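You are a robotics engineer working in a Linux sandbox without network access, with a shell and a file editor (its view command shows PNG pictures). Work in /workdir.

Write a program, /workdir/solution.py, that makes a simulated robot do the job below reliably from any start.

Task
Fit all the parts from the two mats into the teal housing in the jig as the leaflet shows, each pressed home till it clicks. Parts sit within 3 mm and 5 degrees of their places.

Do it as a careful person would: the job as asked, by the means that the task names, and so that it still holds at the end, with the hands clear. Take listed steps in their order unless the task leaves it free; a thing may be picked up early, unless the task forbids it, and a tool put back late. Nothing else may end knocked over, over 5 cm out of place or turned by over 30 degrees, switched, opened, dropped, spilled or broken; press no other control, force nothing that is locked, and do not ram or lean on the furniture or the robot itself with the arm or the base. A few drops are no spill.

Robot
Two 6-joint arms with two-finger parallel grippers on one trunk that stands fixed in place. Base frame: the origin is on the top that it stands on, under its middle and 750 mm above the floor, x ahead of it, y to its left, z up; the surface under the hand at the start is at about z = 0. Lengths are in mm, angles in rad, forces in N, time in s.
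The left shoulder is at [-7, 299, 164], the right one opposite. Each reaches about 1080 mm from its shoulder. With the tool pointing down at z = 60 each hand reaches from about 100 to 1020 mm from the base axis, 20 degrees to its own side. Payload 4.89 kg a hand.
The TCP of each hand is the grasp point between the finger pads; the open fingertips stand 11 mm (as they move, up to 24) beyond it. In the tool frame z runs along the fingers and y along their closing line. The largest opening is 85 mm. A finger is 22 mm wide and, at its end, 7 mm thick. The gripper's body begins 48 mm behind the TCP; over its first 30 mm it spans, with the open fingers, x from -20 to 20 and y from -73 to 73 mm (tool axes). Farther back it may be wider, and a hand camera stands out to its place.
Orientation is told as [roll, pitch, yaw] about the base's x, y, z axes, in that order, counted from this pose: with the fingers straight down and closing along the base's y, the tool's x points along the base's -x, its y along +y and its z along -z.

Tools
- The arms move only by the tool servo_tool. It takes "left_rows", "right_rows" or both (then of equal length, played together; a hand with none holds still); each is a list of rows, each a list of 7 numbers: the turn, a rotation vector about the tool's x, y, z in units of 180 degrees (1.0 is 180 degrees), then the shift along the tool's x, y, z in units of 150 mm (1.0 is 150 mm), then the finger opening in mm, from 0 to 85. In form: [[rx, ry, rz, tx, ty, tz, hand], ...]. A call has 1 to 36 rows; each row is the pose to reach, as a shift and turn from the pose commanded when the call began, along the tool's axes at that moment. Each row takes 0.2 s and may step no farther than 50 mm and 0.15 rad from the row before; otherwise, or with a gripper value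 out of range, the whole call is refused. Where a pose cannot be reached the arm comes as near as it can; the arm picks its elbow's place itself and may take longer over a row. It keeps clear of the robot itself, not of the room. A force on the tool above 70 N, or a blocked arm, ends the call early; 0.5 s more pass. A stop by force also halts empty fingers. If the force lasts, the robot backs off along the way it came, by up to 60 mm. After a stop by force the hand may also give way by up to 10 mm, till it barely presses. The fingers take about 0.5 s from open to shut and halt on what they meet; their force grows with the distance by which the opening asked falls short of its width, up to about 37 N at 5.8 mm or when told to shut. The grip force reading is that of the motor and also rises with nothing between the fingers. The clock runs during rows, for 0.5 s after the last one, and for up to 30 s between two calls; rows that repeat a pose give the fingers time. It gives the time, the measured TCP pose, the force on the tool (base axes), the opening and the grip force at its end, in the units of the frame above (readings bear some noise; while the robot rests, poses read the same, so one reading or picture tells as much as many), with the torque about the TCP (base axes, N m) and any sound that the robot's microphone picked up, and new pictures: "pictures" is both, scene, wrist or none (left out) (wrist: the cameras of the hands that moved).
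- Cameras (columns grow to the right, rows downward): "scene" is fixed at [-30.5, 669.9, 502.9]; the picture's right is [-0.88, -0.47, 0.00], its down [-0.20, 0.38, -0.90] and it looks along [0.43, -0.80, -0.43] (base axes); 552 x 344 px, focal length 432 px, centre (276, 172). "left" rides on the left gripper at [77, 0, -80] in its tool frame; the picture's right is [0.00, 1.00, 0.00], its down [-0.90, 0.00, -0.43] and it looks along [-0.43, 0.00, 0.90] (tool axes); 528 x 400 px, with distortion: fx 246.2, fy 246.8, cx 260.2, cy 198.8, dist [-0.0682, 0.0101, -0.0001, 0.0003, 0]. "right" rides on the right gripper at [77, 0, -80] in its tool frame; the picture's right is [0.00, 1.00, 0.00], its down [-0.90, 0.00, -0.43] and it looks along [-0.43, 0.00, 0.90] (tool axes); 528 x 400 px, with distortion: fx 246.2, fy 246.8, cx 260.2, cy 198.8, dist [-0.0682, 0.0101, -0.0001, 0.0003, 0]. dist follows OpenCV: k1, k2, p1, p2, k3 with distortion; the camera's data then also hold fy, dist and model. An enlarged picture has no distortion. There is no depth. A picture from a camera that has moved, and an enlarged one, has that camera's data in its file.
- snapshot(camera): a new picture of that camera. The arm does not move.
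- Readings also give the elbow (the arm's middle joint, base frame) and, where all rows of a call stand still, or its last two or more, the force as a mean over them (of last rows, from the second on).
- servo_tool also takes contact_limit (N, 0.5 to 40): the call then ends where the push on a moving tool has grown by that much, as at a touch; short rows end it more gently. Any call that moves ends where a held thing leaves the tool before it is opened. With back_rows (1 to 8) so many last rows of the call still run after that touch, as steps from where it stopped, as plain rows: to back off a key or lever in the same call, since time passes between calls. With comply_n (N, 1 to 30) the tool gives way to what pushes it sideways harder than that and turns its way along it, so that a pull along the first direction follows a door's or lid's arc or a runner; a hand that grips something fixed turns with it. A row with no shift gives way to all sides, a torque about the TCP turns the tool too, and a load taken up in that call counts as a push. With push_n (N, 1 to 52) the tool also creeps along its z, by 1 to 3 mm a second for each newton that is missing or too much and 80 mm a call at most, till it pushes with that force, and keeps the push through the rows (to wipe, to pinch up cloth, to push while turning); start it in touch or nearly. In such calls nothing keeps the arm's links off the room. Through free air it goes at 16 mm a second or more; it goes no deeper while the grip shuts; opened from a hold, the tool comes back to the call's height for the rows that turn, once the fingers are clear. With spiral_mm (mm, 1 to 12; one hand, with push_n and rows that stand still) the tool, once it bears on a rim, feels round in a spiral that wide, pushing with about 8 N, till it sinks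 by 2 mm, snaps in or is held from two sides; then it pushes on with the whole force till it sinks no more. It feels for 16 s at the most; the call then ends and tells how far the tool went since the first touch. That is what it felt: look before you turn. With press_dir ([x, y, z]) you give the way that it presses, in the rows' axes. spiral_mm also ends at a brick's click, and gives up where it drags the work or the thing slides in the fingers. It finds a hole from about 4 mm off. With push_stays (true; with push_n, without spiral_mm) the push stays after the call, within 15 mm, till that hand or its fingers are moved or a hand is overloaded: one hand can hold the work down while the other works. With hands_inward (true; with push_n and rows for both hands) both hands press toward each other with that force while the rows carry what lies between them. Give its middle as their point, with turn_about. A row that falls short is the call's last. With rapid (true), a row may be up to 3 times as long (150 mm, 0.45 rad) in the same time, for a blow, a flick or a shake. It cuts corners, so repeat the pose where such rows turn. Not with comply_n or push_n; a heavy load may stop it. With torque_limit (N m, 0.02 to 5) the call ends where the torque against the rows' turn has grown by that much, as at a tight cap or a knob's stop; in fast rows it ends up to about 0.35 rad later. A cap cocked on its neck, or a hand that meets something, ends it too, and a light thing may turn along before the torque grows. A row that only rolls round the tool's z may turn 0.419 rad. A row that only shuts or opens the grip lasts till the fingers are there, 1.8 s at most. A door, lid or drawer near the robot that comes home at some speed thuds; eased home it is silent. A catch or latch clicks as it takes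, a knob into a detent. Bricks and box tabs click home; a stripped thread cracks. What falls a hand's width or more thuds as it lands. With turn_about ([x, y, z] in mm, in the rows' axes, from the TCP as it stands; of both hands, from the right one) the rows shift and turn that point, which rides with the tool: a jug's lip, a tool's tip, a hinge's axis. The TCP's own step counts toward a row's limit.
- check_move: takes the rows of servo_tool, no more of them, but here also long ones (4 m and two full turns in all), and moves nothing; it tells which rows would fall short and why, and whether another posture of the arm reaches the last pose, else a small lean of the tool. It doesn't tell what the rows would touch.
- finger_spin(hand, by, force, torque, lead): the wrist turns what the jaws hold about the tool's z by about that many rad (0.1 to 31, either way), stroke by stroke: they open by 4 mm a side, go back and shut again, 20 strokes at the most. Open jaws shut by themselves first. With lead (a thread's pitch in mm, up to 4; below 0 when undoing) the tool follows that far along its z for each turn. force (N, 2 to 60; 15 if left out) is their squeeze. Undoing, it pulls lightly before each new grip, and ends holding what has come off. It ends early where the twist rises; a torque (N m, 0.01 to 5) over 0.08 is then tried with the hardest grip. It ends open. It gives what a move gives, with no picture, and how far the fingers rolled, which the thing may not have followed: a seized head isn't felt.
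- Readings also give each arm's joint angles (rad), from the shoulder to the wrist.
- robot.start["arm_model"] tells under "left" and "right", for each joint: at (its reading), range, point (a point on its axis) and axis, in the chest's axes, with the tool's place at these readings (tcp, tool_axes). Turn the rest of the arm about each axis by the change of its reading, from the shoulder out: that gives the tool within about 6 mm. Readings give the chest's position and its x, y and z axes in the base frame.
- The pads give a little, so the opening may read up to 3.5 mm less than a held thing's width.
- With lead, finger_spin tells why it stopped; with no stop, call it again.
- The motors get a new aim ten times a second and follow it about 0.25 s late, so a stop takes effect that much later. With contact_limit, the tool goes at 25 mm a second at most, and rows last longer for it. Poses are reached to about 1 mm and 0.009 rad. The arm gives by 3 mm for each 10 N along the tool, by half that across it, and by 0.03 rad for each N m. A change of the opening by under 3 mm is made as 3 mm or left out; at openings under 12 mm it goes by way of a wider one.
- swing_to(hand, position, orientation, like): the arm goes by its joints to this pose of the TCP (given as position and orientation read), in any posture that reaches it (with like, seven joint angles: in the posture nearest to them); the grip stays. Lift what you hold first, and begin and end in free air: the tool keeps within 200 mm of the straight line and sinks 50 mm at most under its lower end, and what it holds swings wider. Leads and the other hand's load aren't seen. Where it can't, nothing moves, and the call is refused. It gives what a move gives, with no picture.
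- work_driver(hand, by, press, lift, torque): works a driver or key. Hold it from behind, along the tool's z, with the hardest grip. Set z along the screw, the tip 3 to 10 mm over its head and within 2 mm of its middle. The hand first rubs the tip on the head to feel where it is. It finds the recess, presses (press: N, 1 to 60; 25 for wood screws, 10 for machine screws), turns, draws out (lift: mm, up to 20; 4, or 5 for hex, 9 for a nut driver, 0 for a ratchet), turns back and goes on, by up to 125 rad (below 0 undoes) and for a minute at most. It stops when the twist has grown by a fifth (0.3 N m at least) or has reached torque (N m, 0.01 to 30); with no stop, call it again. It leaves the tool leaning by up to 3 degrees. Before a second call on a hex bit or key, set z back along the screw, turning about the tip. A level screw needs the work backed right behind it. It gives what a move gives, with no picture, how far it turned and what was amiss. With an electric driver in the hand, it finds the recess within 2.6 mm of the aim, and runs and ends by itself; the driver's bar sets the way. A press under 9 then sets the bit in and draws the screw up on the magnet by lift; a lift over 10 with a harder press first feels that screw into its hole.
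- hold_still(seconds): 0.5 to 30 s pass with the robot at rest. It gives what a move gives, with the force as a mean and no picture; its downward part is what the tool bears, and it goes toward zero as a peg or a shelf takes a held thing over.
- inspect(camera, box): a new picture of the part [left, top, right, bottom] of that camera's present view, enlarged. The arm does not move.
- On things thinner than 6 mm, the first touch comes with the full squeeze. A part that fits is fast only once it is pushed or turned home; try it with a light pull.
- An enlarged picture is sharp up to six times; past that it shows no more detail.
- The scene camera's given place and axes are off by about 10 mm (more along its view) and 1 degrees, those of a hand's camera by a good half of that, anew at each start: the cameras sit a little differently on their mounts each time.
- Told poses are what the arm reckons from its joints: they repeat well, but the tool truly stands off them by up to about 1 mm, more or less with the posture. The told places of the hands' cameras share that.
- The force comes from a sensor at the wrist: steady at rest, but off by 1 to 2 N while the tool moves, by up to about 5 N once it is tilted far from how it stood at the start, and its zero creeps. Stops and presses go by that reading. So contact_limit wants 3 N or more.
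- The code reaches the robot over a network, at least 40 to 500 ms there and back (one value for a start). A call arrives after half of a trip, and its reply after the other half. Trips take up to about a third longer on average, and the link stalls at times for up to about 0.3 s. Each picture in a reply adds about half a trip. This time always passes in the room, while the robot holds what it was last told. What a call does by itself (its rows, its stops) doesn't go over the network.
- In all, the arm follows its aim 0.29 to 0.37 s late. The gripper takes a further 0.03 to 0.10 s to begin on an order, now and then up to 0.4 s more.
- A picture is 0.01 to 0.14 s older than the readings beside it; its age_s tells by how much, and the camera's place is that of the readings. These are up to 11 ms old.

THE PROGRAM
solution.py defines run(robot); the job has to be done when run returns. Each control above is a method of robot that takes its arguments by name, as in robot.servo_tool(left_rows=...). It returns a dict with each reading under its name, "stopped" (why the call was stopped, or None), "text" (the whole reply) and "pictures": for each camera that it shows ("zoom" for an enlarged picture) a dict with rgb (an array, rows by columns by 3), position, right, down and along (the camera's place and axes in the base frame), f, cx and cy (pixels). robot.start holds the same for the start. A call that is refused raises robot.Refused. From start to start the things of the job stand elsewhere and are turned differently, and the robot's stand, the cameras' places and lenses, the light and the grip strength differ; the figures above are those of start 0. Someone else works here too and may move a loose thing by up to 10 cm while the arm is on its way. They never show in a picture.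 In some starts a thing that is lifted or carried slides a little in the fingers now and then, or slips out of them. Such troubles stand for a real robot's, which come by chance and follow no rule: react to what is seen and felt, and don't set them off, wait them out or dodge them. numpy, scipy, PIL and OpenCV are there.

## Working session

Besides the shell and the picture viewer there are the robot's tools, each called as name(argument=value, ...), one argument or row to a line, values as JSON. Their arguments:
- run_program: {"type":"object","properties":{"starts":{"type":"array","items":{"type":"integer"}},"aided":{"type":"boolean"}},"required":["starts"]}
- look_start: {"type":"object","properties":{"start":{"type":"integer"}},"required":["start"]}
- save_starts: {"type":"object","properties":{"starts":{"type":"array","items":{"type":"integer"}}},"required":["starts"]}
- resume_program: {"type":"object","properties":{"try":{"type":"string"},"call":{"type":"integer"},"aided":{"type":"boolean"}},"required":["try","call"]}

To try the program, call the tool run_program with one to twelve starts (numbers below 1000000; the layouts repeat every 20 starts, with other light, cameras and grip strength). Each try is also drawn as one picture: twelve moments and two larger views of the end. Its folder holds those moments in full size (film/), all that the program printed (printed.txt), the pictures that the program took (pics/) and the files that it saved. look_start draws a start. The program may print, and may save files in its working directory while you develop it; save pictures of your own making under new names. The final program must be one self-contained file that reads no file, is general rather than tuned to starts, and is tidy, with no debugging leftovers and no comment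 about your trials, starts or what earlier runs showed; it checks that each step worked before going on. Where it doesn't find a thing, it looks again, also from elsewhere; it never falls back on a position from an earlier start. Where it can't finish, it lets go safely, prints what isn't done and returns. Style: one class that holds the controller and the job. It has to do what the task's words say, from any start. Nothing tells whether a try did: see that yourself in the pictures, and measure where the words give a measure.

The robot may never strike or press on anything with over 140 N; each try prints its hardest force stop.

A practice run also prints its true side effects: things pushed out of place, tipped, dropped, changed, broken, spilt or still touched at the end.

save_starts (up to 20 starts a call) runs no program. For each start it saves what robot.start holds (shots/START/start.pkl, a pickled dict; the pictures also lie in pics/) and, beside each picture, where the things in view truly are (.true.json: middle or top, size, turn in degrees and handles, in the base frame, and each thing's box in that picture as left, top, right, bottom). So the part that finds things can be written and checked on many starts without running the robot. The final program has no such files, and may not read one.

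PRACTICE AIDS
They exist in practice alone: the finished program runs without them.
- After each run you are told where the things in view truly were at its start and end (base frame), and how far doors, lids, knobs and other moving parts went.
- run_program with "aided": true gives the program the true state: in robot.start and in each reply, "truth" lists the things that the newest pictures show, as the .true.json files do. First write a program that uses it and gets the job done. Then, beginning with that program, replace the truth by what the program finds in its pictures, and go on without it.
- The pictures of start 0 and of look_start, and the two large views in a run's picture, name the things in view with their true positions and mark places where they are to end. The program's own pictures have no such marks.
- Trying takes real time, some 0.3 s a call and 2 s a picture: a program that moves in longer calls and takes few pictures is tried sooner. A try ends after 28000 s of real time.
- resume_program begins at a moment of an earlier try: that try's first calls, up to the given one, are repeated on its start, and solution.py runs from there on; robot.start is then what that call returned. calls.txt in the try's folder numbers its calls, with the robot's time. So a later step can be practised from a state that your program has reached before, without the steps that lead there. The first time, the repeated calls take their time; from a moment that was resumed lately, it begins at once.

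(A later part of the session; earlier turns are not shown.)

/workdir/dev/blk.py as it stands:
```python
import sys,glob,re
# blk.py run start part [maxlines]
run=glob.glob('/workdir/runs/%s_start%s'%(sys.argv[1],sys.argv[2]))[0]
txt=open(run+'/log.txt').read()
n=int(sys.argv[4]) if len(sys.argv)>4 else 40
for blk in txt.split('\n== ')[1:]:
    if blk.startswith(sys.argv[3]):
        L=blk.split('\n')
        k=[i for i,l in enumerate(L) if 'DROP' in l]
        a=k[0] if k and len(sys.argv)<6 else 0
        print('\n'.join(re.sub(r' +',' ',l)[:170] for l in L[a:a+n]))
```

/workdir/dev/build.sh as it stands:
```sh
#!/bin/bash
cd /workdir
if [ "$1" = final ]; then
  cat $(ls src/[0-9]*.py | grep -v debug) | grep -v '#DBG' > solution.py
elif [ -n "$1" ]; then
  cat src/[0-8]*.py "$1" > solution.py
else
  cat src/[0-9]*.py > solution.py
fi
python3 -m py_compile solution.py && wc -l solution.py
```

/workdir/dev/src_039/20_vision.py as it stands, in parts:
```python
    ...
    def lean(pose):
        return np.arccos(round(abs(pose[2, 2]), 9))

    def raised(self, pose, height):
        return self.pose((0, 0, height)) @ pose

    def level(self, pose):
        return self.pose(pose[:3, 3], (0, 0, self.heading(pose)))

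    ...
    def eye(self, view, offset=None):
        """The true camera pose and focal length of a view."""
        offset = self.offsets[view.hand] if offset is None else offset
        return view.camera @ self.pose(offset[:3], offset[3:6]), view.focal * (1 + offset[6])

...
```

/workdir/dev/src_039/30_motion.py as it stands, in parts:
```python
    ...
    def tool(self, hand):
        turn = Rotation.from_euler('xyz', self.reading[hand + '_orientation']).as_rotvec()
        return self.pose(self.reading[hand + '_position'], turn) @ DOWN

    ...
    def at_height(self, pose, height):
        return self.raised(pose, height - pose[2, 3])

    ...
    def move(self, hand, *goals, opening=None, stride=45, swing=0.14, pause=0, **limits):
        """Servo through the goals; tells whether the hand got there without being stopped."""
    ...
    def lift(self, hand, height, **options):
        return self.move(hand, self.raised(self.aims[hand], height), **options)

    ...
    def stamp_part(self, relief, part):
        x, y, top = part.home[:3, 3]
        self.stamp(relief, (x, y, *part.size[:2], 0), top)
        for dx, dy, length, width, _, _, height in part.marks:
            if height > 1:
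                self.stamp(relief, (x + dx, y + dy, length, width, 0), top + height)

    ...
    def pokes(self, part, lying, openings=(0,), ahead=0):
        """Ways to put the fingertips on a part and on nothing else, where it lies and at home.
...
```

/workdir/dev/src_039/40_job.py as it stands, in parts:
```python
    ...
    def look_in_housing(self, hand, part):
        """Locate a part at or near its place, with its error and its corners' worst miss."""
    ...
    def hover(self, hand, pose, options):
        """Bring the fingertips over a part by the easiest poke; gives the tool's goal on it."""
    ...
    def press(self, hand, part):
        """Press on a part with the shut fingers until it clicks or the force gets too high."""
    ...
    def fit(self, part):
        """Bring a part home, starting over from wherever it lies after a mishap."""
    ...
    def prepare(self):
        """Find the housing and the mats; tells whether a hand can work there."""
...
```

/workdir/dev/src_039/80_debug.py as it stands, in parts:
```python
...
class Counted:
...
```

```bash
cd /workdir; cat > dev/e8.py <<'E'

class Biased(Assembler):
    def slide(self, part, found, wiggle):
        hand, pose = found.hand, self.level(found.pose)
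        home = self.housings[hand] @ part.home
        error, ahead = self.level(found.error), 0
        goal = self.hover(hand, pose, self.pokes(part, part.home @ error, (0, 12, 24, 36), ahead))
        if goal is None:
            return
        self.move(hand, self.raised(goal, 2 + 12 * self.lean(found.pose)), stride=3, contact_limit=4)
        self.move(hand, pause=4, push_n=3)
        start = np.linalg.inv(pose) @ self.aims[hand]
        home = self.at_height(self.level(home), pose[2, 3])
        ring = [(np.cos(angle), np.sin(angle), 0) for angle in np.arange(7) * np.pi / 3]
        sway = 2 / np.linalg.norm(part.size[:2])
        shifts = [self.pose(wiggle * np.array(step), (0, 0, wiggle * sway * (-1) ** index))
                  for index, step in enumerate(ring if wiggle else [])]
        if self.mode == 'spiral' and wiggle:
            self.move(hand, home @ start, stride=1.5, swing=0.02, pause=1, push_n=3)
            down = (self.aims[hand][:3, :3].T @ np.array([0, 0, -1.0])).tolist()
            self.move(hand, pause=1, push_n=26, spiral_mm=3, press_dir=down)
            self.dbg('  spiral', self.reading['text'][-400:].replace('\n', ' | '))
        else:
            self.move(hand, *(home @ shift @ start for shift in (np.eye(4), *shifts, np.eye(4))),
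                      stride=1.5, swing=0.02, pause=1, push_n=self.mode if wiggle else 3)
        self.dbg('  slid', np.linalg.inv(home @ start) @ self.tool(hand), np.array(self.reading[hand + '_contact_force']), self.reading.get('heard', ''), 'c%d' % self.robot.calls)
        self.lift(hand, 15, stride=4)

    def seat(self, hand, part):
        true = part.home
        angle = self.rng.uniform(0, 2 * np.pi)
        part.home = self.pose((0.9 * np.cos(angle), 0.9 * np.sin(angle), 0)) @ true
        self.dbg('  MODE', self.mode, 'bias', part.home[:2, 3] - true[:2, 3])
        found = self.look_in_housing(hand, part)
        if found:
            self.slide(part, found, 0)
            if not self.clicked:
                self.press(hand, part)
            tries = 0
            while not self.clicked and tries < 3:
                tries += 1
                found = self.look_in_housing(hand, part)
                if not found:
                    break
                self.slide(part, found, 1.0)
                if not self.clicked:
                    self.press(hand, part)
            self.dbg('  TRIES', self.mode, tries, self.clicked)
        part.home = true
        return super().seat(hand, part)

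    def run(self):
        self.prepare()
        self.rng = np.random.default_rng(int(abs(self.jig[0, 3]) * 1000))
        first = self.rng.integers(4)
        for index, part in enumerate(self.parts[:11]):
            self.mode = (3, 7, 12, 'spiral')[(first + index) % 4]
            self.dbg('==', part.name, self.reading['clock'], 'c%d' % self.robot.calls)
            done = self.fit(part)
            self.dbg('RESULT', part.name, done)
            if done:
                self.fitted.append(part.name)
            self.stamp_part(self.relief, part)


def run(robot):
    Biased(Counted(robot)).run()
E
dev/build.sh dev/e8.py
```

```text
1477 solution.py
```

run_program(
  starts=[0,1,2,3,4,5,6,7,8,9,10,46],
)

```text
start 0: the program ran to its end; ended at 1036 s after 706 calls; force stops 0; side effects: none; picture: runs/040_start0/film.png
truly, at the start (base frame, mm): main camera middle [362.0, 87.0, 15.0], turned -91.0 degrees; wide-angle camera middle [362.0, 141.0, 14.0], turned -91.0 degrees; earpiece speaker middle [363.0, 193.0, 14.0], turned -91.0 degrees; selfie camera middle [363.0, 241.0, 14.0], turned -91.0 degrees; headphone socket middle [285.0, 244.0, 14.0], turned -91.0 degrees; mainboard middle [388.0, -229.0, 13.0], turned -88.0 degrees; battery pack middle [274.0, 98.0, 14.0], turned -91.0 degrees; side key module middle [304.0, -264.0, 13.0], turned -88.0 degrees; aerial module middle [306.0, -312.0, 13.0], turned -88.0 degrees; buzzer motor middle [178.0, 145.0, 13.0], turned -91.0 degrees; loudspeaker middle [178.0, 89.0, 14.0], turned -91.0 degrees; charging board middle [198.0, -237.0, 14.0], turned -88.0 degrees; card reader middle [391.0, -296.0, 12.0], turned -88.0 degrees; shield can middle [393.0, -350.0, 12.0], turned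 -88.0 degrees; charging coil middle [285.0, 182.0, 12.0], turned -91.0 degrees; link board middle [292.0, -217.0, 12.0], turned -88.0 degrees
truly, at the end (base frame, mm): main camera middle [375.0, -46.0, 15.0], turned -90.0 degrees; wide-angle camera middle [354.0, -46.0, 15.0], turned -90.0 degrees; earpiece speaker middle [380.0, -69.0, 14.0], turned -90.0 degrees; selfie camera middle [380.0, -86.0, 14.0], turned -91.0 degrees; headphone socket middle [378.0, -99.0, 14.0], turned -90.0 degrees; mainboard middle [354.0, -81.0, 13.0], turned -90.0 degrees; battery pack middle [274.0, 98.0, 14.0], turned -91.0 degrees; side key module middle [319.0, -98.0, 13.0], turned -90.0 degrees; aerial module middle [281.0, -98.0, 13.0], turned -90.0 degrees; loudspeaker middle [239.0, -48.0, 14.0], turned -91.0 degrees; charging board middle [245.0, -85.0, 14.0], turned -90.0 degrees; card reader middle [391.0, -296.0, 12.0], turned -88.0 degrees; shield can middle [393.0, -350.0, 12.0], turned -88.0 degrees; charging coil middle [285.0, 182.0, 12.0], turned -91.0 degrees; link board middle [292.0, -217.0, 12.0], turned -88.0 degrees; short cover plate middle [208.0, -318.0, 12.0], turned -88.0 degrees

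start 1: the program ran to its end; ended at 1118 s after 627 calls; force stops 0; side effects: none; picture: runs/040_start1/film.png
truly, at the start (base frame, mm): main camera middle [416.0, 91.0, 15.0], turned -92.0 degrees; wide-angle camera middle [418.0, 145.0, 14.0], turned -92.0 degrees; earpiece speaker middle [419.0, 197.0, 14.0], turned -92.0 degrees; selfie camera middle [421.0, 245.0, 14.0], turned -92.0 degrees; headphone socket middle [343.0, 249.0, 14.0], turned -92.0 degrees; mainboard middle [416.0, -244.0, 13.0], turned -89.0 degrees; battery pack middle [328.0, 104.0, 14.0], turned -92.0 degrees; side key module middle [331.0, -279.0, 13.0], turned -89.0 degrees; aerial module middle [332.0, -327.0, 13.0], turned -89.0 degrees; buzzer motor middle [234.0, 153.0, 13.0], turned -92.0 degrees; loudspeaker middle [232.0, 97.0, 14.0], turned -92.0 degrees; charging board middle [226.0, -249.0, 14.0], turned -89.0 degrees; card reader middle [418.0, -312.0, 12.0], turned -89.0 degrees; shield can middle [419.0, -366.0, 12.0], turned -89.0 degrees; charging coil middle [341.0, 188.0, 12.0], turned -92.0 degrees; link board middle [320.0, -231.0, 12.0], turned -89.0 degrees
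truly, at the end (base frame, mm): main camera middle [375.0, -46.0, 15.0], turned -90.0 degrees; wide-angle camera middle [354.0, -46.0, 15.0], turned -90.0 degrees; earpiece speaker middle [380.0, -69.0, 14.0], turned -90.0 degrees; selfie camera middle [379.0, -87.0, 14.0], turned -90.0 degrees; headphone socket middle [377.0, -99.0, 14.0], turned -90.0 degrees; mainboard middle [354.0, -81.0, 13.0], turned -90.0 degrees; side key module middle [319.0, -98.0, 13.0], turned -90.0 degrees; aerial module middle [280.0, -98.0, 13.0], turned -90.0 degrees; link board middle [320.0, -231.0, 12.0], turned -89.0 degrees; teal housing middle [308.0, -70.0, 15.0], turned -90.0 degrees; scuffed housing middle [473.0, -70.0, 5.0], turned 3.0 degrees; parts mat middle [326.0, -311.0, 6.0], turned -89.0 degrees; leaflet middle [616.0, -61.0, 133.0], turned -90.0 degrees; parts mat middle [326.0, 166.0, 6.0], turned -92.0 degrees

start 2: the program ran to its end; ended at 883 s after 614 calls; force stops 0; side effects: none; picture: runs/040_start2/film.png
truly, at the start (base frame, mm): main camera middle [414.0, 160.0, 15.0], turned -80.0 degrees; wide-angle camera middle [405.0, 213.0, 14.0], turned -80.0 degrees; earpiece speaker middle [396.0, 265.0, 14.0], turned -80.0 degrees; selfie camera middle [388.0, 312.0, 14.0], turned -80.0 degrees; mainboard middle [351.0, -163.0, 13.0], turned -82.0 degrees; battery pack middle [325.0, 155.0, 14.0], turned -80.0 degrees; side key module middle [270.0, -206.0, 13.0], turned -82.0 degrees; aerial module middle [276.0, -254.0, 13.0], turned -82.0 degrees; buzzer motor middle [223.0, 185.0, 13.0], turned -80.0 degrees; loudspeaker middle [232.0, 130.0, 14.0], turned -80.0 degrees; card reader middle [360.0, -231.0, 12.0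], turned -82.0 degrees; shield can middle [367.0, -284.0, 12.0], turned -82.0 degrees; charging coil middle [321.0, 240.0, 12.0], turned -80.0 degrees; link board middle [254.0, -160.0, 12.0], turned -82.0 degrees; long cover plate middle [210.0, 262.0, 12.0], turned -80.0 degrees; leaflet middle [614.0, -20.0, 133.0], turned -90.0 degrees
truly, at the end (base frame, mm): main camera middle [375.0, 4.0, 15.0], turned -90.0 degrees; wide-angle camera middle [354.0, 4.0, 15.0], turned -90.0 degrees; earpiece speaker middle [380.0, -19.0, 14.0], turned -90.0 degrees; selfie camera middle [380.0, -36.0, 14.0], turned -90.0 degrees; headphone socket middle [378.0, -49.0, 14.0], turned -90.0 degrees; mainboard middle [354.0, -31.0, 13.0], turned -90.0 degrees; battery pack middle [325.0, 155.0, 14.0], turned -80.0 degrees; side key module middle [319.0, -47.0, 13.0], turned -90.0 degrees; aerial module middle [281.0, -47.0, 13.0], turned -90.0 degrees; charging coil middle [321.0, 240.0, 12.0], turned -80.0 degrees; link board middle [254.0, -160.0, 12.0], turned -82.0 degrees; long cover plate middle [210.0, 262.0, 12.0], turned -80.0 degrees; teal housing middle [308.0, -20.0, 15.0], turned -90.0 degrees; scuffed housing middle [473.0, -20.0, 5.0], turned 3.0 degrees; leaflet middle [614.0, -20.0, 133.0], turned -90.0 degrees; parts mat middle [268.0, -239.0, 6.0], turned -82.0 degrees

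start 3: the program ran to its end; ended at 818 s after 626 calls; force stops 0; side effects: none; picture: runs/040_start3/film.png
truly, at the start (base frame, mm): main camera middle [390.0, 18.0, 15.0], turned -95.0 degrees; wide-angle camera middle [395.0, 71.0, 14.0], turned -95.0 degrees; earpiece speaker middle [400.0, 123.0, 14.0], turned -95.0 degrees; selfie camera middle [404.0, 171.0, 14.0], turned -95.0 degrees; headphone socket middle [327.0, 180.0, 14.0], turned -95.0 degrees; mainboard middle [386.0, -297.0, 13.0], turned -100.0 degrees; battery pack middle [303.0, 36.0, 14.0], turned -95.0 degrees; side key module middle [296.0, -313.0, 13.0], turned -100.0 degrees; aerial module middle [287.0, -361.0, 13.0], turned -100.0 degrees; buzzer motor middle [212.0, 90.0, 13.0], turned -95.0 degrees; loudspeaker middle [207.0, 35.0, 14.0], turned -95.0 degrees; charging board middle [199.0, -264.0, 14.0], turned -100.0 degrees; card reader middle [374.0, -364.0, 12.0], turned -100.0 degrees; shield can middle [365.0, -417.0, 12.0], turned -100.0 degrees; charging coil middle [321.0, 118.0, 12.0], turned -95.0 degrees; link board middle [295.0, -264.0, 12.0], turned -100.0 degrees
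truly, at the end (base frame, mm): main camera middle [375.0, -96.0, 15.0], turned -90.0 degrees; wide-angle camera middle [354.0, -96.0, 15.0], turned -90.0 degrees; earpiece speaker middle [380.0, -119.0, 14.0], turned -90.0 degrees; selfie camera middle [380.0, -137.0, 14.0], turned -90.0 degrees; headphone socket middle [378.0, -149.0, 14.0], turned -90.0 degrees; mainboard middle [354.0, -131.0, 13.0], turned -90.0 degrees; battery pack middle [303.0, 36.0, 14.0], turned -95.0 degrees; side key module middle [319.0, -148.0, 13.0], turned -90.0 degrees; aerial module middle [281.0, -148.0, 13.0], turned -90.0 degrees; loudspeaker middle [239.0, -98.0, 14.0], turned -90.0 degrees; charging board middle [245.0, -135.0, 14.0], turned -90.0 degrees; card reader middle [374.0, -364.0, 12.0], turned -100.0 degrees; shield can middle [365.0, -417.0, 12.0], turned -100.0 degrees; charging coil middle [321.0, 118.0, 12.0], turned -95.0 degrees; link board middle [295.0, -264.0, 12.0], turned -100.0 degrees; short cover plate middle [191.0, -345.0, 12.0], turned -100.0 degrees

start 4: the program ran to its end; ended at 1189 s after 642 calls; force stops 0; side effects: none; picture: runs/040_start4/film.png
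truly, at the start (base frame, mm): main camera middle [395.0, 87.0, 15.0], turned -86.0 degrees; wide-angle camera middle [392.0, 141.0, 14.0], turned -86.0 degrees; earpiece speaker middle [389.0, 193.0, 14.0], turned -86.0 degrees; selfie camera middle [386.0, 241.0, 14.0], turned -86.0 degrees; headphone socket middle [308.0, 238.0, 14.0], turned -86.0 degrees; mainboard middle [402.0, -221.0, 13.0], turned -91.0 degrees; battery pack middle [307.0, 91.0, 14.0], turned -86.0 degrees; side key module middle [315.0, -251.0, 13.0], turned -91.0 degrees; aerial module middle [314.0, -299.0, 13.0], turned -91.0 degrees; buzzer motor middle [208.0, 131.0, 13.0], turned -86.0 degrees; loudspeaker middle [211.0, 76.0, 14.0], turned -86.0 degrees; charging board middle [212.0, -216.0, 14.0], turned -91.0 degrees; card reader middle [400.0, -289.0, 12.0], turned -91.0 degrees; shield can middle [399.0, -343.0, 12.0], turned -91.0 degrees; charging coil middle [311.0, 176.0, 12.0], turned -86.0 degrees; link board middle [307.0, -203.0, 12.0], turned -91.0 degrees
truly, at the end (base frame, mm): main camera middle [375.0, -46.0, 15.0], turned -90.0 degrees; wide-angle camera middle [354.0, -46.0, 15.0], turned -90.0 degrees; earpiece speaker middle [380.0, -69.0, 14.0], turned -90.0 degrees; selfie camera middle [380.0, -86.0, 14.0], turned -93.0 degrees; headphone socket middle [378.0, -99.0, 14.0], turned -90.0 degrees; mainboard middle [354.0, -81.0, 13.0], turned -90.0 degrees; battery pack middle [307.0, 91.0, 14.0], turned -86.0 degrees; side key module middle [319.0, -98.0, 13.0], turned -90.0 degrees; aerial module middle [281.0, -98.0, 13.0], turned -90.0 degrees; loudspeaker middle [239.0, -47.0, 14.0], turned -90.0 degrees; charging board middle [245.0, -84.0,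 14.0], turned -90.0 degrees; card reader middle [400.0, -289.0, 12.0], turned -91.0 degrees; link board middle [307.0, -203.0, 12.0], turned -91.0 degrees; short cover plate middle [216.0, -298.0, 12.0], turned -91.0 degrees; long cover plate middle [203.0, 209.0, 12.0], turned -86.0 degrees; teal housing middle [308.0, -70.0, 15.0], turned -90.0 degrees

start 5: the program ran to its end; ended at 1441 s after 732 calls; force stops 0; side effects: none; picture: runs/040_start5/film.png
truly, at the start (base frame, mm): mainboard middle [420.0, -237.0, 13.0], turned -85.0 degrees; battery pack middle [270.0, 107.0, 14.0], turned -61.0 degrees; side key module middle [338.0, -277.0, 13.0], turned -85.0 degrees; aerial module middle [342.0, -325.0, 13.0], turned -85.0 degrees; loudspeaker middle [190.0, 52.0, 14.0], turned -61.0 degrees; charging board middle [231.0, -254.0, 14.0], turned -85.0 degrees; card reader middle [427.0, -305.0, 12.0], turned -85.0 degrees; shield can middle [431.0, -359.0, 12.0], turned -85.0 degrees; charging coil middle [237.0, 185.0, 12.0], turned -61.0 degrees; link board middle [323.0, -230.0, 12.0], turned -85.0 degrees; short cover plate middle [244.0, -335.0, 12.0], turned -85.0 degrees; long cover plate middle [125.0, 169.0, 12.0], turned -61.0 degrees; leaflet middle [614.0, -70.0, 133.0], turned -90.0 degrees; scuffed housing middle [473.0, -70.0, 5.0], turned 3.0 degrees; parts mat middle [335.0, -309.0, 6.0], turned -85.0 degrees; parts mat middle [328.0, -680.0, 6.0], turned -90.0 degrees
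truly, at the end (base frame, mm): main camera middle [375.0, -46.0, 15.0], turned -89.0 degrees; wide-angle camera middle [354.0, -46.0, 15.0], turned -89.0 degrees; earpiece speaker middle [380.0, -69.0, 14.0], turned -90.0 degrees; selfie camera middle [380.0, -86.0, 14.0], turned -90.0 degrees; headphone socket middle [378.0, -99.0, 14.0], turned -90.0 degrees; mainboard middle [354.0, -81.0, 13.0], turned -90.0 degrees; battery pack middle [270.0, 107.0, 14.0], turned -61.0 degrees; side key module middle [319.0, -97.0, 13.0], turned -90.0 degrees; aerial module middle [281.0, -97.0, 13.0], turned -90.0 degrees; charging board middle [245.0, -84.0, 14.0], turned -90.0 degrees; card reader middle [427.0, -305.0, 12.0], turned -85.0 degrees; charging coil middle [237.0, 185.0, 12.0], turned -61.0 degrees; link board middle [323.0, -230.0, 12.0], turned -85.0 degrees; short cover plate middle [244.0, -335.0, 12.0], turned -85.0 degrees; long cover plate middle [125.0, 169.0, 12.0], turned -61.0 degrees; teal housing middle [308.0, -70.0, 15.0], turned -90.0 degrees

start 6: the program ran to its end; ended at 839 s after 624 calls; force stops 0; side effects: none; picture: runs/040_start6/film.png
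truly, at the start (base frame, mm): main camera middle [422.0, 193.0, 15.0], turned -95.0 degrees; wide-angle camera middle [427.0, 246.0, 14.0], turned -95.0 degrees; earpiece speaker middle [431.0, 298.0, 14.0], turned -95.0 degrees; selfie camera middle [434.0, 346.0, 14.0], turned -95.0 degrees; headphone socket middle [357.0, 354.0, 14.0], turned -95.0 degrees; mainboard middle [359.0, -129.0, 13.0], turned -106.0 degrees; battery pack middle [335.0, 209.0, 14.0], turned -95.0 degrees; side key module middle [267.0, -136.0, 13.0], turned -106.0 degrees; aerial module middle [254.0, -182.0, 13.0], turned -106.0 degrees; buzzer motor middle [243.0, 263.0, 13.0], turned -95.0 degrees; loudspeaker middle [239.0, 207.0, 14.0], turned -95.0 degrees; charging board middle [176.0, -76.0, 14.0], turned -106.0 degrees; charging coil middle [352.0, 292.0, 12.0], turned -95.0 degrees; link board middle [271.0, -87.0, 12.0], turned -106.0 degrees; long cover plate middle [249.0, 341.0, 12.0], turned -95.0 degrees; leaflet middle [614.0, 30.0, 133.0], turned -90.0 degrees
truly, at the end (base frame, mm): main camera middle [375.0, 54.0, 15.0], turned -90.0 degrees; wide-angle camera middle [354.0, 54.0, 15.0], turned -90.0 degrees; earpiece speaker middle [380.0, 31.0, 14.0], turned -91.0 degrees; selfie camera middle [379.0, 14.0, 14.0], turned -90.0 degrees; headphone socket middle [377.0, 1.0, 14.0], turned -90.0 degrees; mainboard middle [354.0, 19.0, 13.0], turned -90.0 degrees; battery pack middle [335.0, 209.0, 14.0], turned -95.0 degrees; side key module middle [319.0, 2.0, 13.0], turned -90.0 degrees; aerial module middle [280.0, 2.0, 13.0], turned -90.0 degrees; loudspeaker middle [239.0, 53.0, 14.0], turned -90.0 degrees; charging board middle [245.0, 16.0, 14.0],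 turned -90.0 degrees; charging coil middle [352.0, 292.0, 12.0], turned -95.0 degrees; link board middle [271.0, -87.0, 12.0], turned -106.0 degrees; short cover plate middle [159.0, -157.0, 12.0], turned -106.0 degrees; teal housing middle [308.0, 30.0, 15.0], turned -90.0 degrees; scuffed housing middle [473.0, 30.0, 5.0], turned 3.0 degrees

start 7: the program ran to its end; ended at 881 s after 641 calls; force stops 0; side effects: none; picture: runs/040_start7/film.png
truly, at the start (base frame, mm): main camera middle [397.0, 161.0, 15.0], turned -93.0 degrees; wide-angle camera middle [401.0, 215.0, 14.0], turned -93.0 degrees; earpiece speaker middle [404.0, 267.0, 14.0], turned -93.0 degrees; selfie camera middle [407.0, 315.0, 14.0], turned -93.0 degrees; headphone socket middle [329.0, 322.0, 14.0], turned -93.0 degrees; mainboard middle [347.0, -153.0, 13.0], turned -99.0 degrees; battery pack middle [310.0, 177.0, 14.0], turned -93.0 degrees; side key module middle [257.0, -172.0, 13.0], turned -99.0 degrees; aerial module middle [250.0, -219.0, 13.0], turned -99.0 degrees; buzzer motor middle [217.0, 228.0, 13.0], turned -93.0 degrees; loudspeaker middle [214.0, 173.0, 14.0], turned -93.0 degrees; charging board middle [159.0, -125.0, 14.0], turned -99.0 degrees; card reader middle [337.0, -220.0, 12.0], turned -99.0 degrees; shield can middle [329.0, -274.0, 12.0], turned -99.0 degrees; charging coil middle [325.0, 260.0, 12.0], turned -93.0 degrees; link board middle [254.0, -123.0, 12.0], turned -99.0 degrees
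truly, at the end (base frame, mm): main camera middle [375.0, 54.0, 15.0], turned -90.0 degrees; wide-angle camera middle [354.0, 54.0, 15.0], turned -90.0 degrees; earpiece speaker middle [380.0, 31.0, 14.0], turned -91.0 degrees; selfie camera middle [380.0, 14.0, 14.0], turned -90.0 degrees; headphone socket middle [378.0, 1.0, 14.0], turned -90.0 degrees; mainboard middle [354.0, 19.0, 13.0], turned -90.0 degrees; battery pack middle [310.0, 177.0, 14.0], turned -93.0 degrees; side key module middle [319.0, 3.0, 13.0], turned -91.0 degrees; aerial module middle [281.0, 3.0, 13.0], turned -90.0 degrees; loudspeaker middle [239.0, 53.0, 14.0], turned -90.0 degrees; charging board middle [245.0, 16.0, 14.0], turned -90.0 degrees; charging coil middle [325.0, 260.0, 12.0], turned -93.0 degrees; link board middle [254.0, -123.0, 12.0], turned -99.0 degrees; short cover plate middle [153.0, -207.0, 12.0], turned -99.0 degrees; long cover plate middle [222.0, 306.0, 12.0], turned -93.0 degrees; teal housing middle [308.0, 30.0, 15.0], turned -90.0 degrees

start 8: the program ran to its end; ended at 822 s after 612 calls; force stops 0; side effects: none; picture: runs/040_start8/film.png
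truly, at the start (base frame, mm): main camera middle [375.0, 175.0, 15.0], turned -96.0 degrees; wide-angle camera middle [381.0, 229.0, 14.0], turned -96.0 degrees; earpiece speaker middle [387.0, 280.0, 14.0], turned -96.0 degrees; selfie camera middle [392.0, 328.0, 14.0], turned -96.0 degrees; headphone socket middle [315.0, 339.0, 14.0], turned -96.0 degrees; mainboard middle [453.0, -142.0, 13.0], turned -87.0 degrees; battery pack middle [289.0, 195.0, 14.0], turned -96.0 degrees; side key module middle [369.0, -179.0, 13.0], turned -87.0 degrees; aerial module middle [372.0, -227.0, 13.0], turned -87.0 degrees; buzzer motor middle [198.0, 251.0, 13.0], turned -96.0 degrees; loudspeaker middle [192.0, 196.0, 14.0], turned -96.0 degrees; charging board middle [263.0, -153.0, 14.0], turned -87.0 degrees; card reader middle [457.0, -210.0, 12.0], turned -87.0 degrees; shield can middle [460.0, -264.0, 12.0], turned -87.0 degrees; charging coil middle [308.0, 277.0, 12.0], turned -96.0 degrees; link board middle [356.0, -132.0, 12.0], turned -87.0 degrees
truly, at the end (base frame, mm): main camera middle [375.0, 54.0, 15.0], turned -90.0 degrees; wide-angle camera middle [354.0, 54.0, 15.0], turned -90.0 degrees; earpiece speaker middle [380.0, 31.0, 14.0], turned -90.0 degrees; selfie camera middle [380.0, 14.0, 14.0], turned -90.0 degrees; headphone socket middle [378.0, 1.0, 14.0], turned -90.0 degrees; mainboard middle [354.0, 19.0, 13.0], turned -90.0 degrees; battery pack middle [289.0, 195.0, 14.0], turned -96.0 degrees; side key module middle [319.0, 3.0, 13.0], turned -89.0 degrees; aerial module middle [281.0, 3.0, 13.0], turned -89.0 degrees; card reader middle [457.0, -210.0, 12.0], turned -87.0 degrees; charging coil middle [308.0, 277.0, 12.0],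 turned -96.0 degrees; link board middle [356.0, -132.0, 12.0], turned -87.0 degrees; teal housing middle [308.0, 30.0, 15.0], turned -90.0 degrees; scuffed housing middle [473.0, 30.0, 5.0], turned 3.0 degrees; parts mat middle [365.0, -211.0, 6.0], turned -87.0 degrees; leaflet middle [614.0, 30.0, 133.0], turned -90.0 degrees

start 9: the program ran to its end; ended at 1189 s after 708 calls; force stops 0; side effects: none; picture: runs/040_start9/film.png
truly, at the start (base frame, mm): main camera middle [436.0, 135.0, 15.0], turned -75.0 degrees; wide-angle camera middle [422.0, 187.0, 14.0], turned -75.0 degrees; earpiece speaker middle [409.0, 237.0, 14.0], turned -75.0 degrees; selfie camera middle [396.0, 284.0, 14.0], turned -75.0 degrees; mainboard middle [407.0, -230.0, 13.0], turned -80.0 degrees; battery pack middle [349.0, 121.0, 14.0], turned -75.0 degrees; side key module middle [328.0, -277.0, 13.0], turned -80.0 degrees; aerial module middle [337.0, -324.0, 13.0], turned -80.0 degrees; loudspeaker middle [259.0, 87.0, 14.0], turned -75.0 degrees; charging board middle [220.0, -264.0, 14.0], turned -80.0 degrees; card reader middle [419.0, -297.0, 12.0], turned -80.0 degrees; shield can middle [429.0, -350.0, 12.0], turned -80.0 degrees; charging coil middle [336.0, 205.0, 12.0], turned -75.0 degrees; link board middle [309.0, -232.0, 12.0], turned -80.0 degrees; short cover plate middle [240.0, -344.0, 12.0], turned -80.0 degrees; leaflet middle [614.0, -70.0, 133.0], turned -90.0 degrees
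truly, at the end (base frame, mm): main camera middle [375.0, -46.0, 15.0], turned -90.0 degrees; wide-angle camera middle [354.0, -46.0, 15.0], turned -90.0 degrees; earpiece speaker middle [380.0, -69.0, 14.0], turned -90.0 degrees; selfie camera middle [379.0, -87.0, 14.0], turned -91.0 degrees; headphone socket middle [377.0, -99.0, 14.0], turned -90.0 degrees; mainboard middle [354.0, -81.0, 13.0], turned -90.0 degrees; battery pack middle [349.0, 121.0, 14.0], turned -75.0 degrees; side key module middle [319.0, -98.0, 13.0], turned -90.0 degrees; aerial module middle [280.0, -98.0, 13.0], turned -90.0 degrees; loudspeaker middle [239.0, -48.0, 14.0], turned -90.0 degrees; charging board middle [245.0, -85.0, 14.0], turned -90.0 degrees; card reader middle [419.0, -297.0, 12.0], turned -80.0 degrees; shield can middle [429.0, -350.0, 12.0], turned -80.0 degrees; charging coil middle [336.0, 205.0, 12.0], turned -75.0 degrees; link board middle [309.0, -232.0, 12.0], turned -80.0 degrees; short cover plate middle [240.0, -344.0, 12.0], turned -80.0 degrees

start 10: the program ran to its end; ended at 917 s after 650 calls; force stops 0; side effects: none; picture: runs/040_start10/film.png
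truly, at the start (base frame, mm): main camera middle [360.0, 50.0, 15.0], turned -78.0 degrees; mainboard middle [387.0, -283.0, 13.0], turned -74.0 degrees; battery pack middle [272.0, 41.0, 14.0], turned -78.0 degrees; side key module middle [313.0, -338.0, 13.0], turned -74.0 degrees; aerial module middle [327.0, -384.0, 13.0], turned -74.0 degrees; loudspeaker middle [180.0, 11.0, 14.0], turned -78.0 degrees; charging board middle [205.0, -336.0, 14.0], turned -74.0 degrees; card reader middle [406.0, -348.0, 12.0], turned -74.0 degrees; shield can middle [421.0, -400.0, 12.0], turned -74.0 degrees; charging coil middle [264.0, 125.0, 12.0], turned -78.0 degrees; link board middle [290.0, -294.0, 12.0], turned -74.0 degrees; short cover plate middle [233.0, -413.0, 12.0], turned -74.0 degrees; long cover plate middle [152.0, 142.0, 12.0], turned -78.0 degrees; leaflet middle [614.0, -120.0, 133.0], turned -90.0 degrees; scuffed housing middle [473.0, -120.0, 5.0], turned 3.0 degrees; teal housing middle [308.0, -120.0, 15.0], turned -90.0 degrees
truly, at the end (base frame, mm): main camera middle [375.0, -96.0, 15.0], turned -90.0 degrees; wide-angle camera middle [354.0, -96.0, 15.0], turned -91.0 degrees; earpiece speaker middle [380.0, -119.0, 14.0], turned -90.0 degrees; selfie camera middle [380.0, -136.0, 14.0], turned -90.0 degrees; headphone socket middle [378.0, -149.0, 14.0], turned -92.0 degrees; mainboard middle [354.0, -131.0, 13.0], turned -90.0 degrees; battery pack middle [272.0, 41.0, 14.0], turned -78.0 degrees; side key module middle [319.0, -148.0, 13.0], turned -89.0 degrees; aerial module middle [281.0, -148.0, 13.0], turned -90.0 degrees; buzzer motor middle [255.0, -95.0, 14.0], turned -89.0 degrees; loudspeaker middle [239.0, -98.0, 14.0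], turned -89.0 degrees; charging board middle [245.0, -134.0, 14.0], turned -90.0 degrees; card reader middle [406.0, -348.0, 12.0], turned -74.0 degrees; shield can middle [421.0, -400.0, 12.0], turned -74.0 degrees; charging coil middle [264.0, 125.0, 12.0], turned -78.0 degrees; link board middle [290.0, -294.0, 12.0], turned -74.0 degrees

start 46: the program ran to its end; ended at 946 s after 635 calls; force stops 0; side effects: none; picture: runs/040_start46/film.png
truly, at the start (base frame, mm): main camera middle [422.0, 193.0, 15.0], turned -95.0 degrees; wide-angle camera middle [427.0, 246.0, 14.0], turned -95.0 degrees; earpiece speaker middle [431.0, 298.0, 14.0], turned -95.0 degrees; selfie camera middle [434.0, 346.0, 14.0], turned -95.0 degrees; headphone socket middle [357.0, 354.0, 14.0], turned -95.0 degrees; mainboard middle [359.0, -129.0, 13.0], turned -106.0 degrees; battery pack middle [335.0, 209.0, 14.0], turned -95.0 degrees; side key module middle [267.0, -136.0, 13.0], turned -106.0 degrees; aerial module middle [254.0, -182.0, 13.0], turned -106.0 degrees; buzzer motor middle [243.0, 263.0, 13.0], turned -95.0 degrees; loudspeaker middle [239.0, 207.0, 14.0], turned -95.0 degrees; charging coil middle [352.0, 292.0, 12.0], turned -95.0 degrees; link board middle [271.0, -87.0, 12.0], turned -106.0 degrees; long cover plate middle [249.0, 341.0, 12.0], turned -95.0 degrees; leaflet middle [614.0, 30.0, 133.0], turned -90.0 degrees; scuffed housing middle [473.0, 30.0, 5.0], turned 3.0 degrees
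truly, at the end (base frame, mm): main camera middle [375.0, 54.0, 15.0], turned -91.0 degrees; wide-angle camera middle [354.0, 54.0, 15.0], turned -90.0 degrees; earpiece speaker middle [380.0, 31.0, 14.0], turned -90.0 degrees; selfie camera middle [379.0, 14.0, 14.0], turned -89.0 degrees; headphone socket middle [377.0, 1.0, 14.0], turned -90.0 degrees; mainboard middle [354.0, 19.0, 13.0], turned -90.0 degrees; battery pack middle [335.0, 209.0, 14.0], turned -95.0 degrees; side key module middle [319.0, 3.0, 13.0], turned -90.0 degrees; aerial module middle [280.0, 3.0, 13.0], turned -90.0 degrees; loudspeaker middle [239.0, 53.0, 14.0], turned -91.0 degrees; charging board middle [245.0, 16.0, 14.0], turned -90.0 degrees; charging coil middle [352.0, 292.0, 12.0], turned -95.0 degrees; link board middle [271.0, -87.0, 12.0], turned -106.0 degrees; short cover plate middle [159.0, -157.0, 12.0], turned -106.0 degrees; teal housing middle [308.0, 30.0, 15.0], turned -90.0 degrees; scuffed housing middle [473.0, 30.0, 5.0], turned 3.0 degrees
```

```bash
cd /workdir; cat runs/040*/log.txt | grep TRIES | sort | uniq -c; for d in runs/040*; do awk -v d=$d '/^== /{p=$2" "$3} /TRIES/{ if ($3>1 || $4=="False") print d,p,$0}' $d/log.txt; done; grep -h "spiral" runs/040*/log.txt | grep -v "MODE\|TRIES" | cut -c1-500 | head -8; grep -c "RESULT.*False" runs/040*/log.txt
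```

```text
     33   TRIES 12 0 True
     30   TRIES 3 0 True
      2   TRIES 3 1 True
      2   TRIES 3 3 False
     31   TRIES 7 0 True
      1   TRIES 7 1 True
      1   TRIES 7 3 False
     30   TRIES spiral 0 True
      2   TRIES spiral 1 True
runs/040_start0 selfie camera   TRIES 3 3 False
runs/040_start5 selfie camera   TRIES 7 3 False
runs/040_start9 selfie camera   TRIES 3 3 False
  spiral .014] | right_elbow: [186.1, -388.0, 569.0] | left joints allow a turn about the tool's z of: [3.84, -2.094] | the left tool went since the first touch: [1.9, -0.7, -0.8] | chest position: [0.2, -0.1, 163.8] | chest axes: [[1.0, 0.0, 0.0], [0.0, 1.0, 0.0], [0.0, 0.0, 1.0]] | heard: snap | stopped in row 2 (left hand): it sank and bears again, or is held from two sides; the commanded pose is now the measured one
  spiral .005] | right_elbow: [184.9, -389.0, 568.9] | left joints allow a turn about the tool's z of: [3.665, -2.269] | the left tool went since the first touch: [-0.3, 1.5, -0.7] | chest position: [0.0, 0.1, 164.1] | chest axes: [[1.0, 0.0, 0.0], [0.0, 1.0, 0.0], [0.0, 0.0, 1.0]] | heard: snap | stopped in row 2 (left hand): it sank and bears again, or is held from two sides; the commanded pose is now the measured one
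runs/040_start0/log.txt:0
runs/040_start1/log.txt:0
runs/040_start10/log.txt:0
runs/040_start2/log.txt:0
runs/040_start3/log.txt:0
runs/040_start4/log.txt:0
runs/040_start46/log.txt:0
runs/040_start5/log.txt:0
runs/040_start6/log.txt:0
runs/040_start7/log.txt:0
runs/040_start8/log.txt:0
runs/040_start9/log.txt:0
```

```bash
cd /workdir; python3 dev/blk.py 040 0 selfie 60 all | tail -42 | cut -c1-170; python3 dev/blk.py 040 5 selfie 60 all | tail -36 | cut -c1-170; grep -B12 -A6 "  spiral" runs/040*/log.txt | cut -c1-170 | cut -d- -f2-
```

```text
 lower 5.42 None
 settle 5 [ 0.33 -0.04 -0.3 ]
 release [ 0.32 -0.03 5.13] deg[-0. -0.1 0. ] [-0.8, 0.0, 0.3]
 MODE 3 bias [-0.64 0.64]
 look #59 c361 1.00 [378.64 -87.18 17.81] deg[ 0. 0.6 -1.2]
 lies [ 0.56 -1.46 1.46] deg[-0. 0.5 -1.2] miss 1.70
 poke [ 1.53 -1. 25.8 ] 0.30 0
 slid [-0.03 -0.41 0.01] deg[ 0. 0. -0.] [ 0. -2.1 2.5] c366
 poke [ 1.53 -1. 25.8 ] 0.30 0
 settle 0 [ 0.25 -0.03 -0.04]
 press 1.9:0 1.4:3 1.1:4 0.3:7 0.2:9 0.1:12 -0.0:17 -0.0:19 -0.1:23 -0.1:26 -0.2:28 c381
 look #60 c385 0.98 [379.08 -86.23 17.99] deg[0.5 0.4 0.4]
 lies [ 0.99 -0.51 1.64] deg[0.5 0.4 0.5] miss 1.17
 poke [ 1.53 -1. 25.8 ] 0.30 0
 slid [-0.88 -0.09 -0.15] deg[-0.1 0.2 -0.3] [-0.3 -0.9 2.7] c393
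 poke [ 1.53 -1. 25.8 ] 0.30 0
 settle 2 [ 0.31 -0.15 -0.16]
 press 2.6:0 1.3:2 1.0:4 0.4:6 0.3:10 0.2:12 0.1:16 -0.0:19 -0.0:21 -0.1:26 -0.1:28 c410
 look #61 c414 0.98 [378.54 -86.27 17.88] deg[ 0.2 0.4 -2.3]
 lies [ 0.45 -0.55 1.52] deg[ 0.1 0.3 -2.2] miss 1.02
 poke [ 1.53 -1. 25.8 ] 0.30 0
 slid [-0.29 -0.27 0.09] deg[-0. -0.1 -0.2] [-0.5 -1.2 2.6] c422
 poke [ 1.53 -1. 25.8 ] 0.30 0
 settle 1 [-0.23 0.23 -0.01]
 press 2.2:1 1.4:3 0.9:5 0.4:7 0.3:10 0.2:13 0.1:15 -0.0:20 -0.0:22 -0.1:26 -0.1:28 c438
 look #62 c442 1.00 [378.42 -86.15 17.88] deg[ 0.1 0.7 -1.7]
 lies [ 0.33 -0.43 1.53] deg[ 0.1 0.6 -1.6] miss 0.77
 poke [ 1.53 -1. 25.8 ] 0.30 0
 slid [-0.55 -0.2 0.27] deg[-0.1 -0.2 0. ] [-1. -1.3 3.1] c450
 poke [ 1.53 -1. 25.8 ] 0.30 0
 settle 1 [ 0.01 0.15 -0.16]
 press 1.8:0 1.5:2 1.0:4 0.6:6 0.4:9 0.2:14 0.1:17 0.1:18 -0.1:23 -0.1:26 -0.1:28 c466
 ! off c467 [ 3.8 0.64 12.54] deg[-0.1 0.3 0.1] [380.1 -86.7 53.9]
 TRIES 3 3 False
 look #63 c470 1.00 [378.88 -86.61 17.9 ] deg[ 0. 0.5 -1.9]
 lies [ 0.16 -0.26 1.55] deg[ 0. 0.4 -1.9] miss 0.55
 poke [ 0.36 0. 26.04] 0.45 0
 settle 2 [-0.23 -0.15 -0.13]
 press 2.9:-0 1.4:2 1.1:6 1.0:8 0.0:11snap c480
 look #64 c484 1.00 [379.04 -86.99 16.76] deg[ 0.3 0.4 -1.8]
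 lies [ 0.32 -0.63 0.41] deg[ 0.3 0.3 -1.7] miss 0.93
RESULT selfie camera True
 lies [-0.65 0.7 1.14] deg[ 0.5 0.7 -0.1] miss 0.96
 poke [-1.53 0. 25.8 ] 0.30 0
 slid [-0.48 0.2 0.37] deg[-0. -0. 0.1] [-0.3 -0.8 2.7] c388
 poke [-1.53 0. 25.8 ] 0.30 0
 settle 1 [ 0.13 -0. -0.03]
 press 1.9:0 1.1:1 0.7:5 -0.1:7 -0.2:9 -0.3:14 -0.4:16 -0.5:21 -0.5:24 -0.6:27 -0.7:32 c404
 look #61 c408 1.00 [380.18 -86.21 17.77] deg[0.3 0.9 0.2]
 lies [-0.92 0.52 1.04] deg[0.4 0.9 0.2] miss 1.08
 poke [-1.53 0. 25.8 ] 0.30 0
 slid [-0.53 -0.29 1.09] deg[ 0.1 -0.1 -0.2] [-0.2 -0.9 8.1] c416
 poke [-1.53 0. 25.8 ] 0.30 0
 settle 1 [-0.21 0.16 0.08]
 press 2.1:0 1.2:1 0.5:4 0.3:5 -0.2:8 -0.4:13 -0.4:16 -0.5:19 -0.6:24 -0.6:27 -0.7:32 c432
 look #62 c436 1.00 [379.76 -86.57 17.7 ] deg[0.7 0.8 0.2]
 lies [-1.34 0.15 0.96] deg[0.9 0.8 0.2] miss 1.37
 poke [-1.53 0. 25.8 ] 0.30 0
 slid [-0.72 -0.25 1.45] deg[-0. 0.1 0. ] [ 0.6 -1. 5.8] c444
 poke [-1.53 0. 25.8 ] 0.30 0
 settle 4 [-0.6 -0.14 0.15]
 press 2.7:0 1.2:1 0.8:3 0.2:4 -0.3:7 -0.5:11 -0.7:16 -0.7:18 -0.8:21 -0.8:26 -0.9:29 c463
 look #63 c467 0.92 [379.57 -86.64 17.51] deg[ 0. -1.3 -0.9]
 lies [-1.54 0.09 0.77] deg[ 0.2 -1.3 -1. ] miss 1.64
 poke [-1.53 0. 25.8 ] 0.30 0
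 slid [-0.74 -0.18 1.13] deg[-0.1 0. -0.2] [ 1. -0.8 7.2] c475
 poke [-1.53 0. 25.8 ] 0.30 0
 settle 0 [ 0.18 -0.08 0.25]
 press 2.2:0 0.9:0 0.4:4 0.1:5 -0.2:8 -0.3:10 -0.4:16 -0.5:18 -0.5:23 -0.6:26 -0.6:29 c490
 TRIES 7 3 False
 look #64 c494 1.00 [379.45 -86.25 17.85] deg[ 1.4 0.8 -0.2]
 lies [-0.83 0.11 1.12] deg[ 1.6 0.8 -0.2] miss 0.86
 poke [ 0.36 0. 26.04] 0.45 0
 settle 0 [ 0.32 -0.16 0.25]
 press 2.1:0 1.0:1 0.6:5 0.1:7 -0.3:10 -0.4:13 -0.5:19 -1.4:19snap c505
 look #65 c509 1.00 [379.76 -86.47 16.63] deg[-0.1 0.5 -0. ]
 lies [-0.52 -0.11 -0.1 ] deg[ 0.1 0.5 -0. ] miss 0.54
RESULT selfie camera True
  MODE spiral bias [-0.82 -0.36]
  look #60 c359 1.00 [378.82 -87.27  18.04] deg[-0.6 -1.6 -0.2]
  lies [ 0.61 -0.6   1.19] deg[-0.6 -1.7 -0.2] miss 0.88
  poke [ 1.53  0.   25.8 ] 0.30 0
  slid [0.08 0.2  0.6 ] deg[0.1 0.  0.2] [-0.2  0.6  0.9]  c364
  poke [ 1.53  0.   25.8 ] 0.30 0
   settle 1 [-0.06 -0.16 -0.18]
  press 2.3:0 1.4:2 1.1:5 0.6:6 0.1:9 -0.1:12 -0.2:16 -0.2:19 -0.3:22 -0.3:26 -0.4:28 c380
  look #61 c384 1.00 [379.01 -87.2   17.95] deg[-1.4 -1.3 -0.2]
  lies [ 0.8  -0.54  1.1 ] deg[-1.3 -1.4 -0.2] miss 0.99
  poke [ 1.53  0.   25.8 ] 0.30 0
    ! c390 stopped in row 2 (left hand): it sank and bears again, or is held from two  {'the left tool went since the first touch': '[1.9, -0.7, -
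388.0, 569.0] | left joints allow a turn about the tool's z of: [3.84, -2.094] | the left tool went since t
  slid [-1.25 -1.64  2.06] deg[-0.3 -0.4 -0.1] [0.  1.2 4.3] snap c390
  TRIES spiral 1 True
  look #62 c394 1.00 [378.57 -87.02  16.69] deg[-0.4 -0.8 -0. ]
  lies [-0.46 -0.72 -0.17] deg[-0.3 -0.8 -0. ] miss 0.86
RESULT selfie camera True
== headphone socket 722.70 c394
-
  MODE spiral bias [0.89 0.12]
  look #61 c366 1.00 [ 379.67 -136.47   17.83] deg[ 1.6  0.7 -0.1]
  lies [-1.16  0.62  1.17] deg[ 1.7  0.7 -0.1] miss 1.33
  poke [-1.53  0.   25.8 ] 0.30 0
  slid [0.44 0.12 0.13] deg[-0.   0.2  0.1] [-1.   0.4  4. ]  c371
  poke [-1.53  0.   25.8 ] 0.30 0
   settle 1 [ 0.07 -0.04 -0.04]
  press 2.1:0 1.2:1 1.0:5 0.8:7 -0.2:12 -0.3:12 -0.4:15 -0.4:19 -0.5:22 -0.6:27 c386
  look #62 c390 0.97 [ 380.07 -137.01   18.15] deg[0.4 0.5 0.2]
  lies [-0.75  0.08  1.48] deg[0.5 0.6 0.1] miss 0.77
  poke [-1.53  0.   25.8 ] 0.30 0
    ! c396 stopped in row 2 (left hand): it sank and bears again, or is held from two  {'the left tool went since the first touch': '[-0.3, 1.5, 
389.0, 568.9] | left joints allow a turn about the tool's z of: [3.665, -2.269] | the left tool went since
  slid [-0.08  1.38  1.12] deg[-0.6  0.2 -0.3] [-0.3  0.8  2.6] snap c396
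  TRIES spiral 1 True
  look #63 c400 1.00 [ 380.17 -137.22   16.59] deg[-0.7 -3.2  0.3]
  lies [ 0.23 -0.01 -0.08] deg[-0.6 -3.1  0.2] miss 0.26
RESULT selfie camera True
== headphone socket 586.40 c400
```

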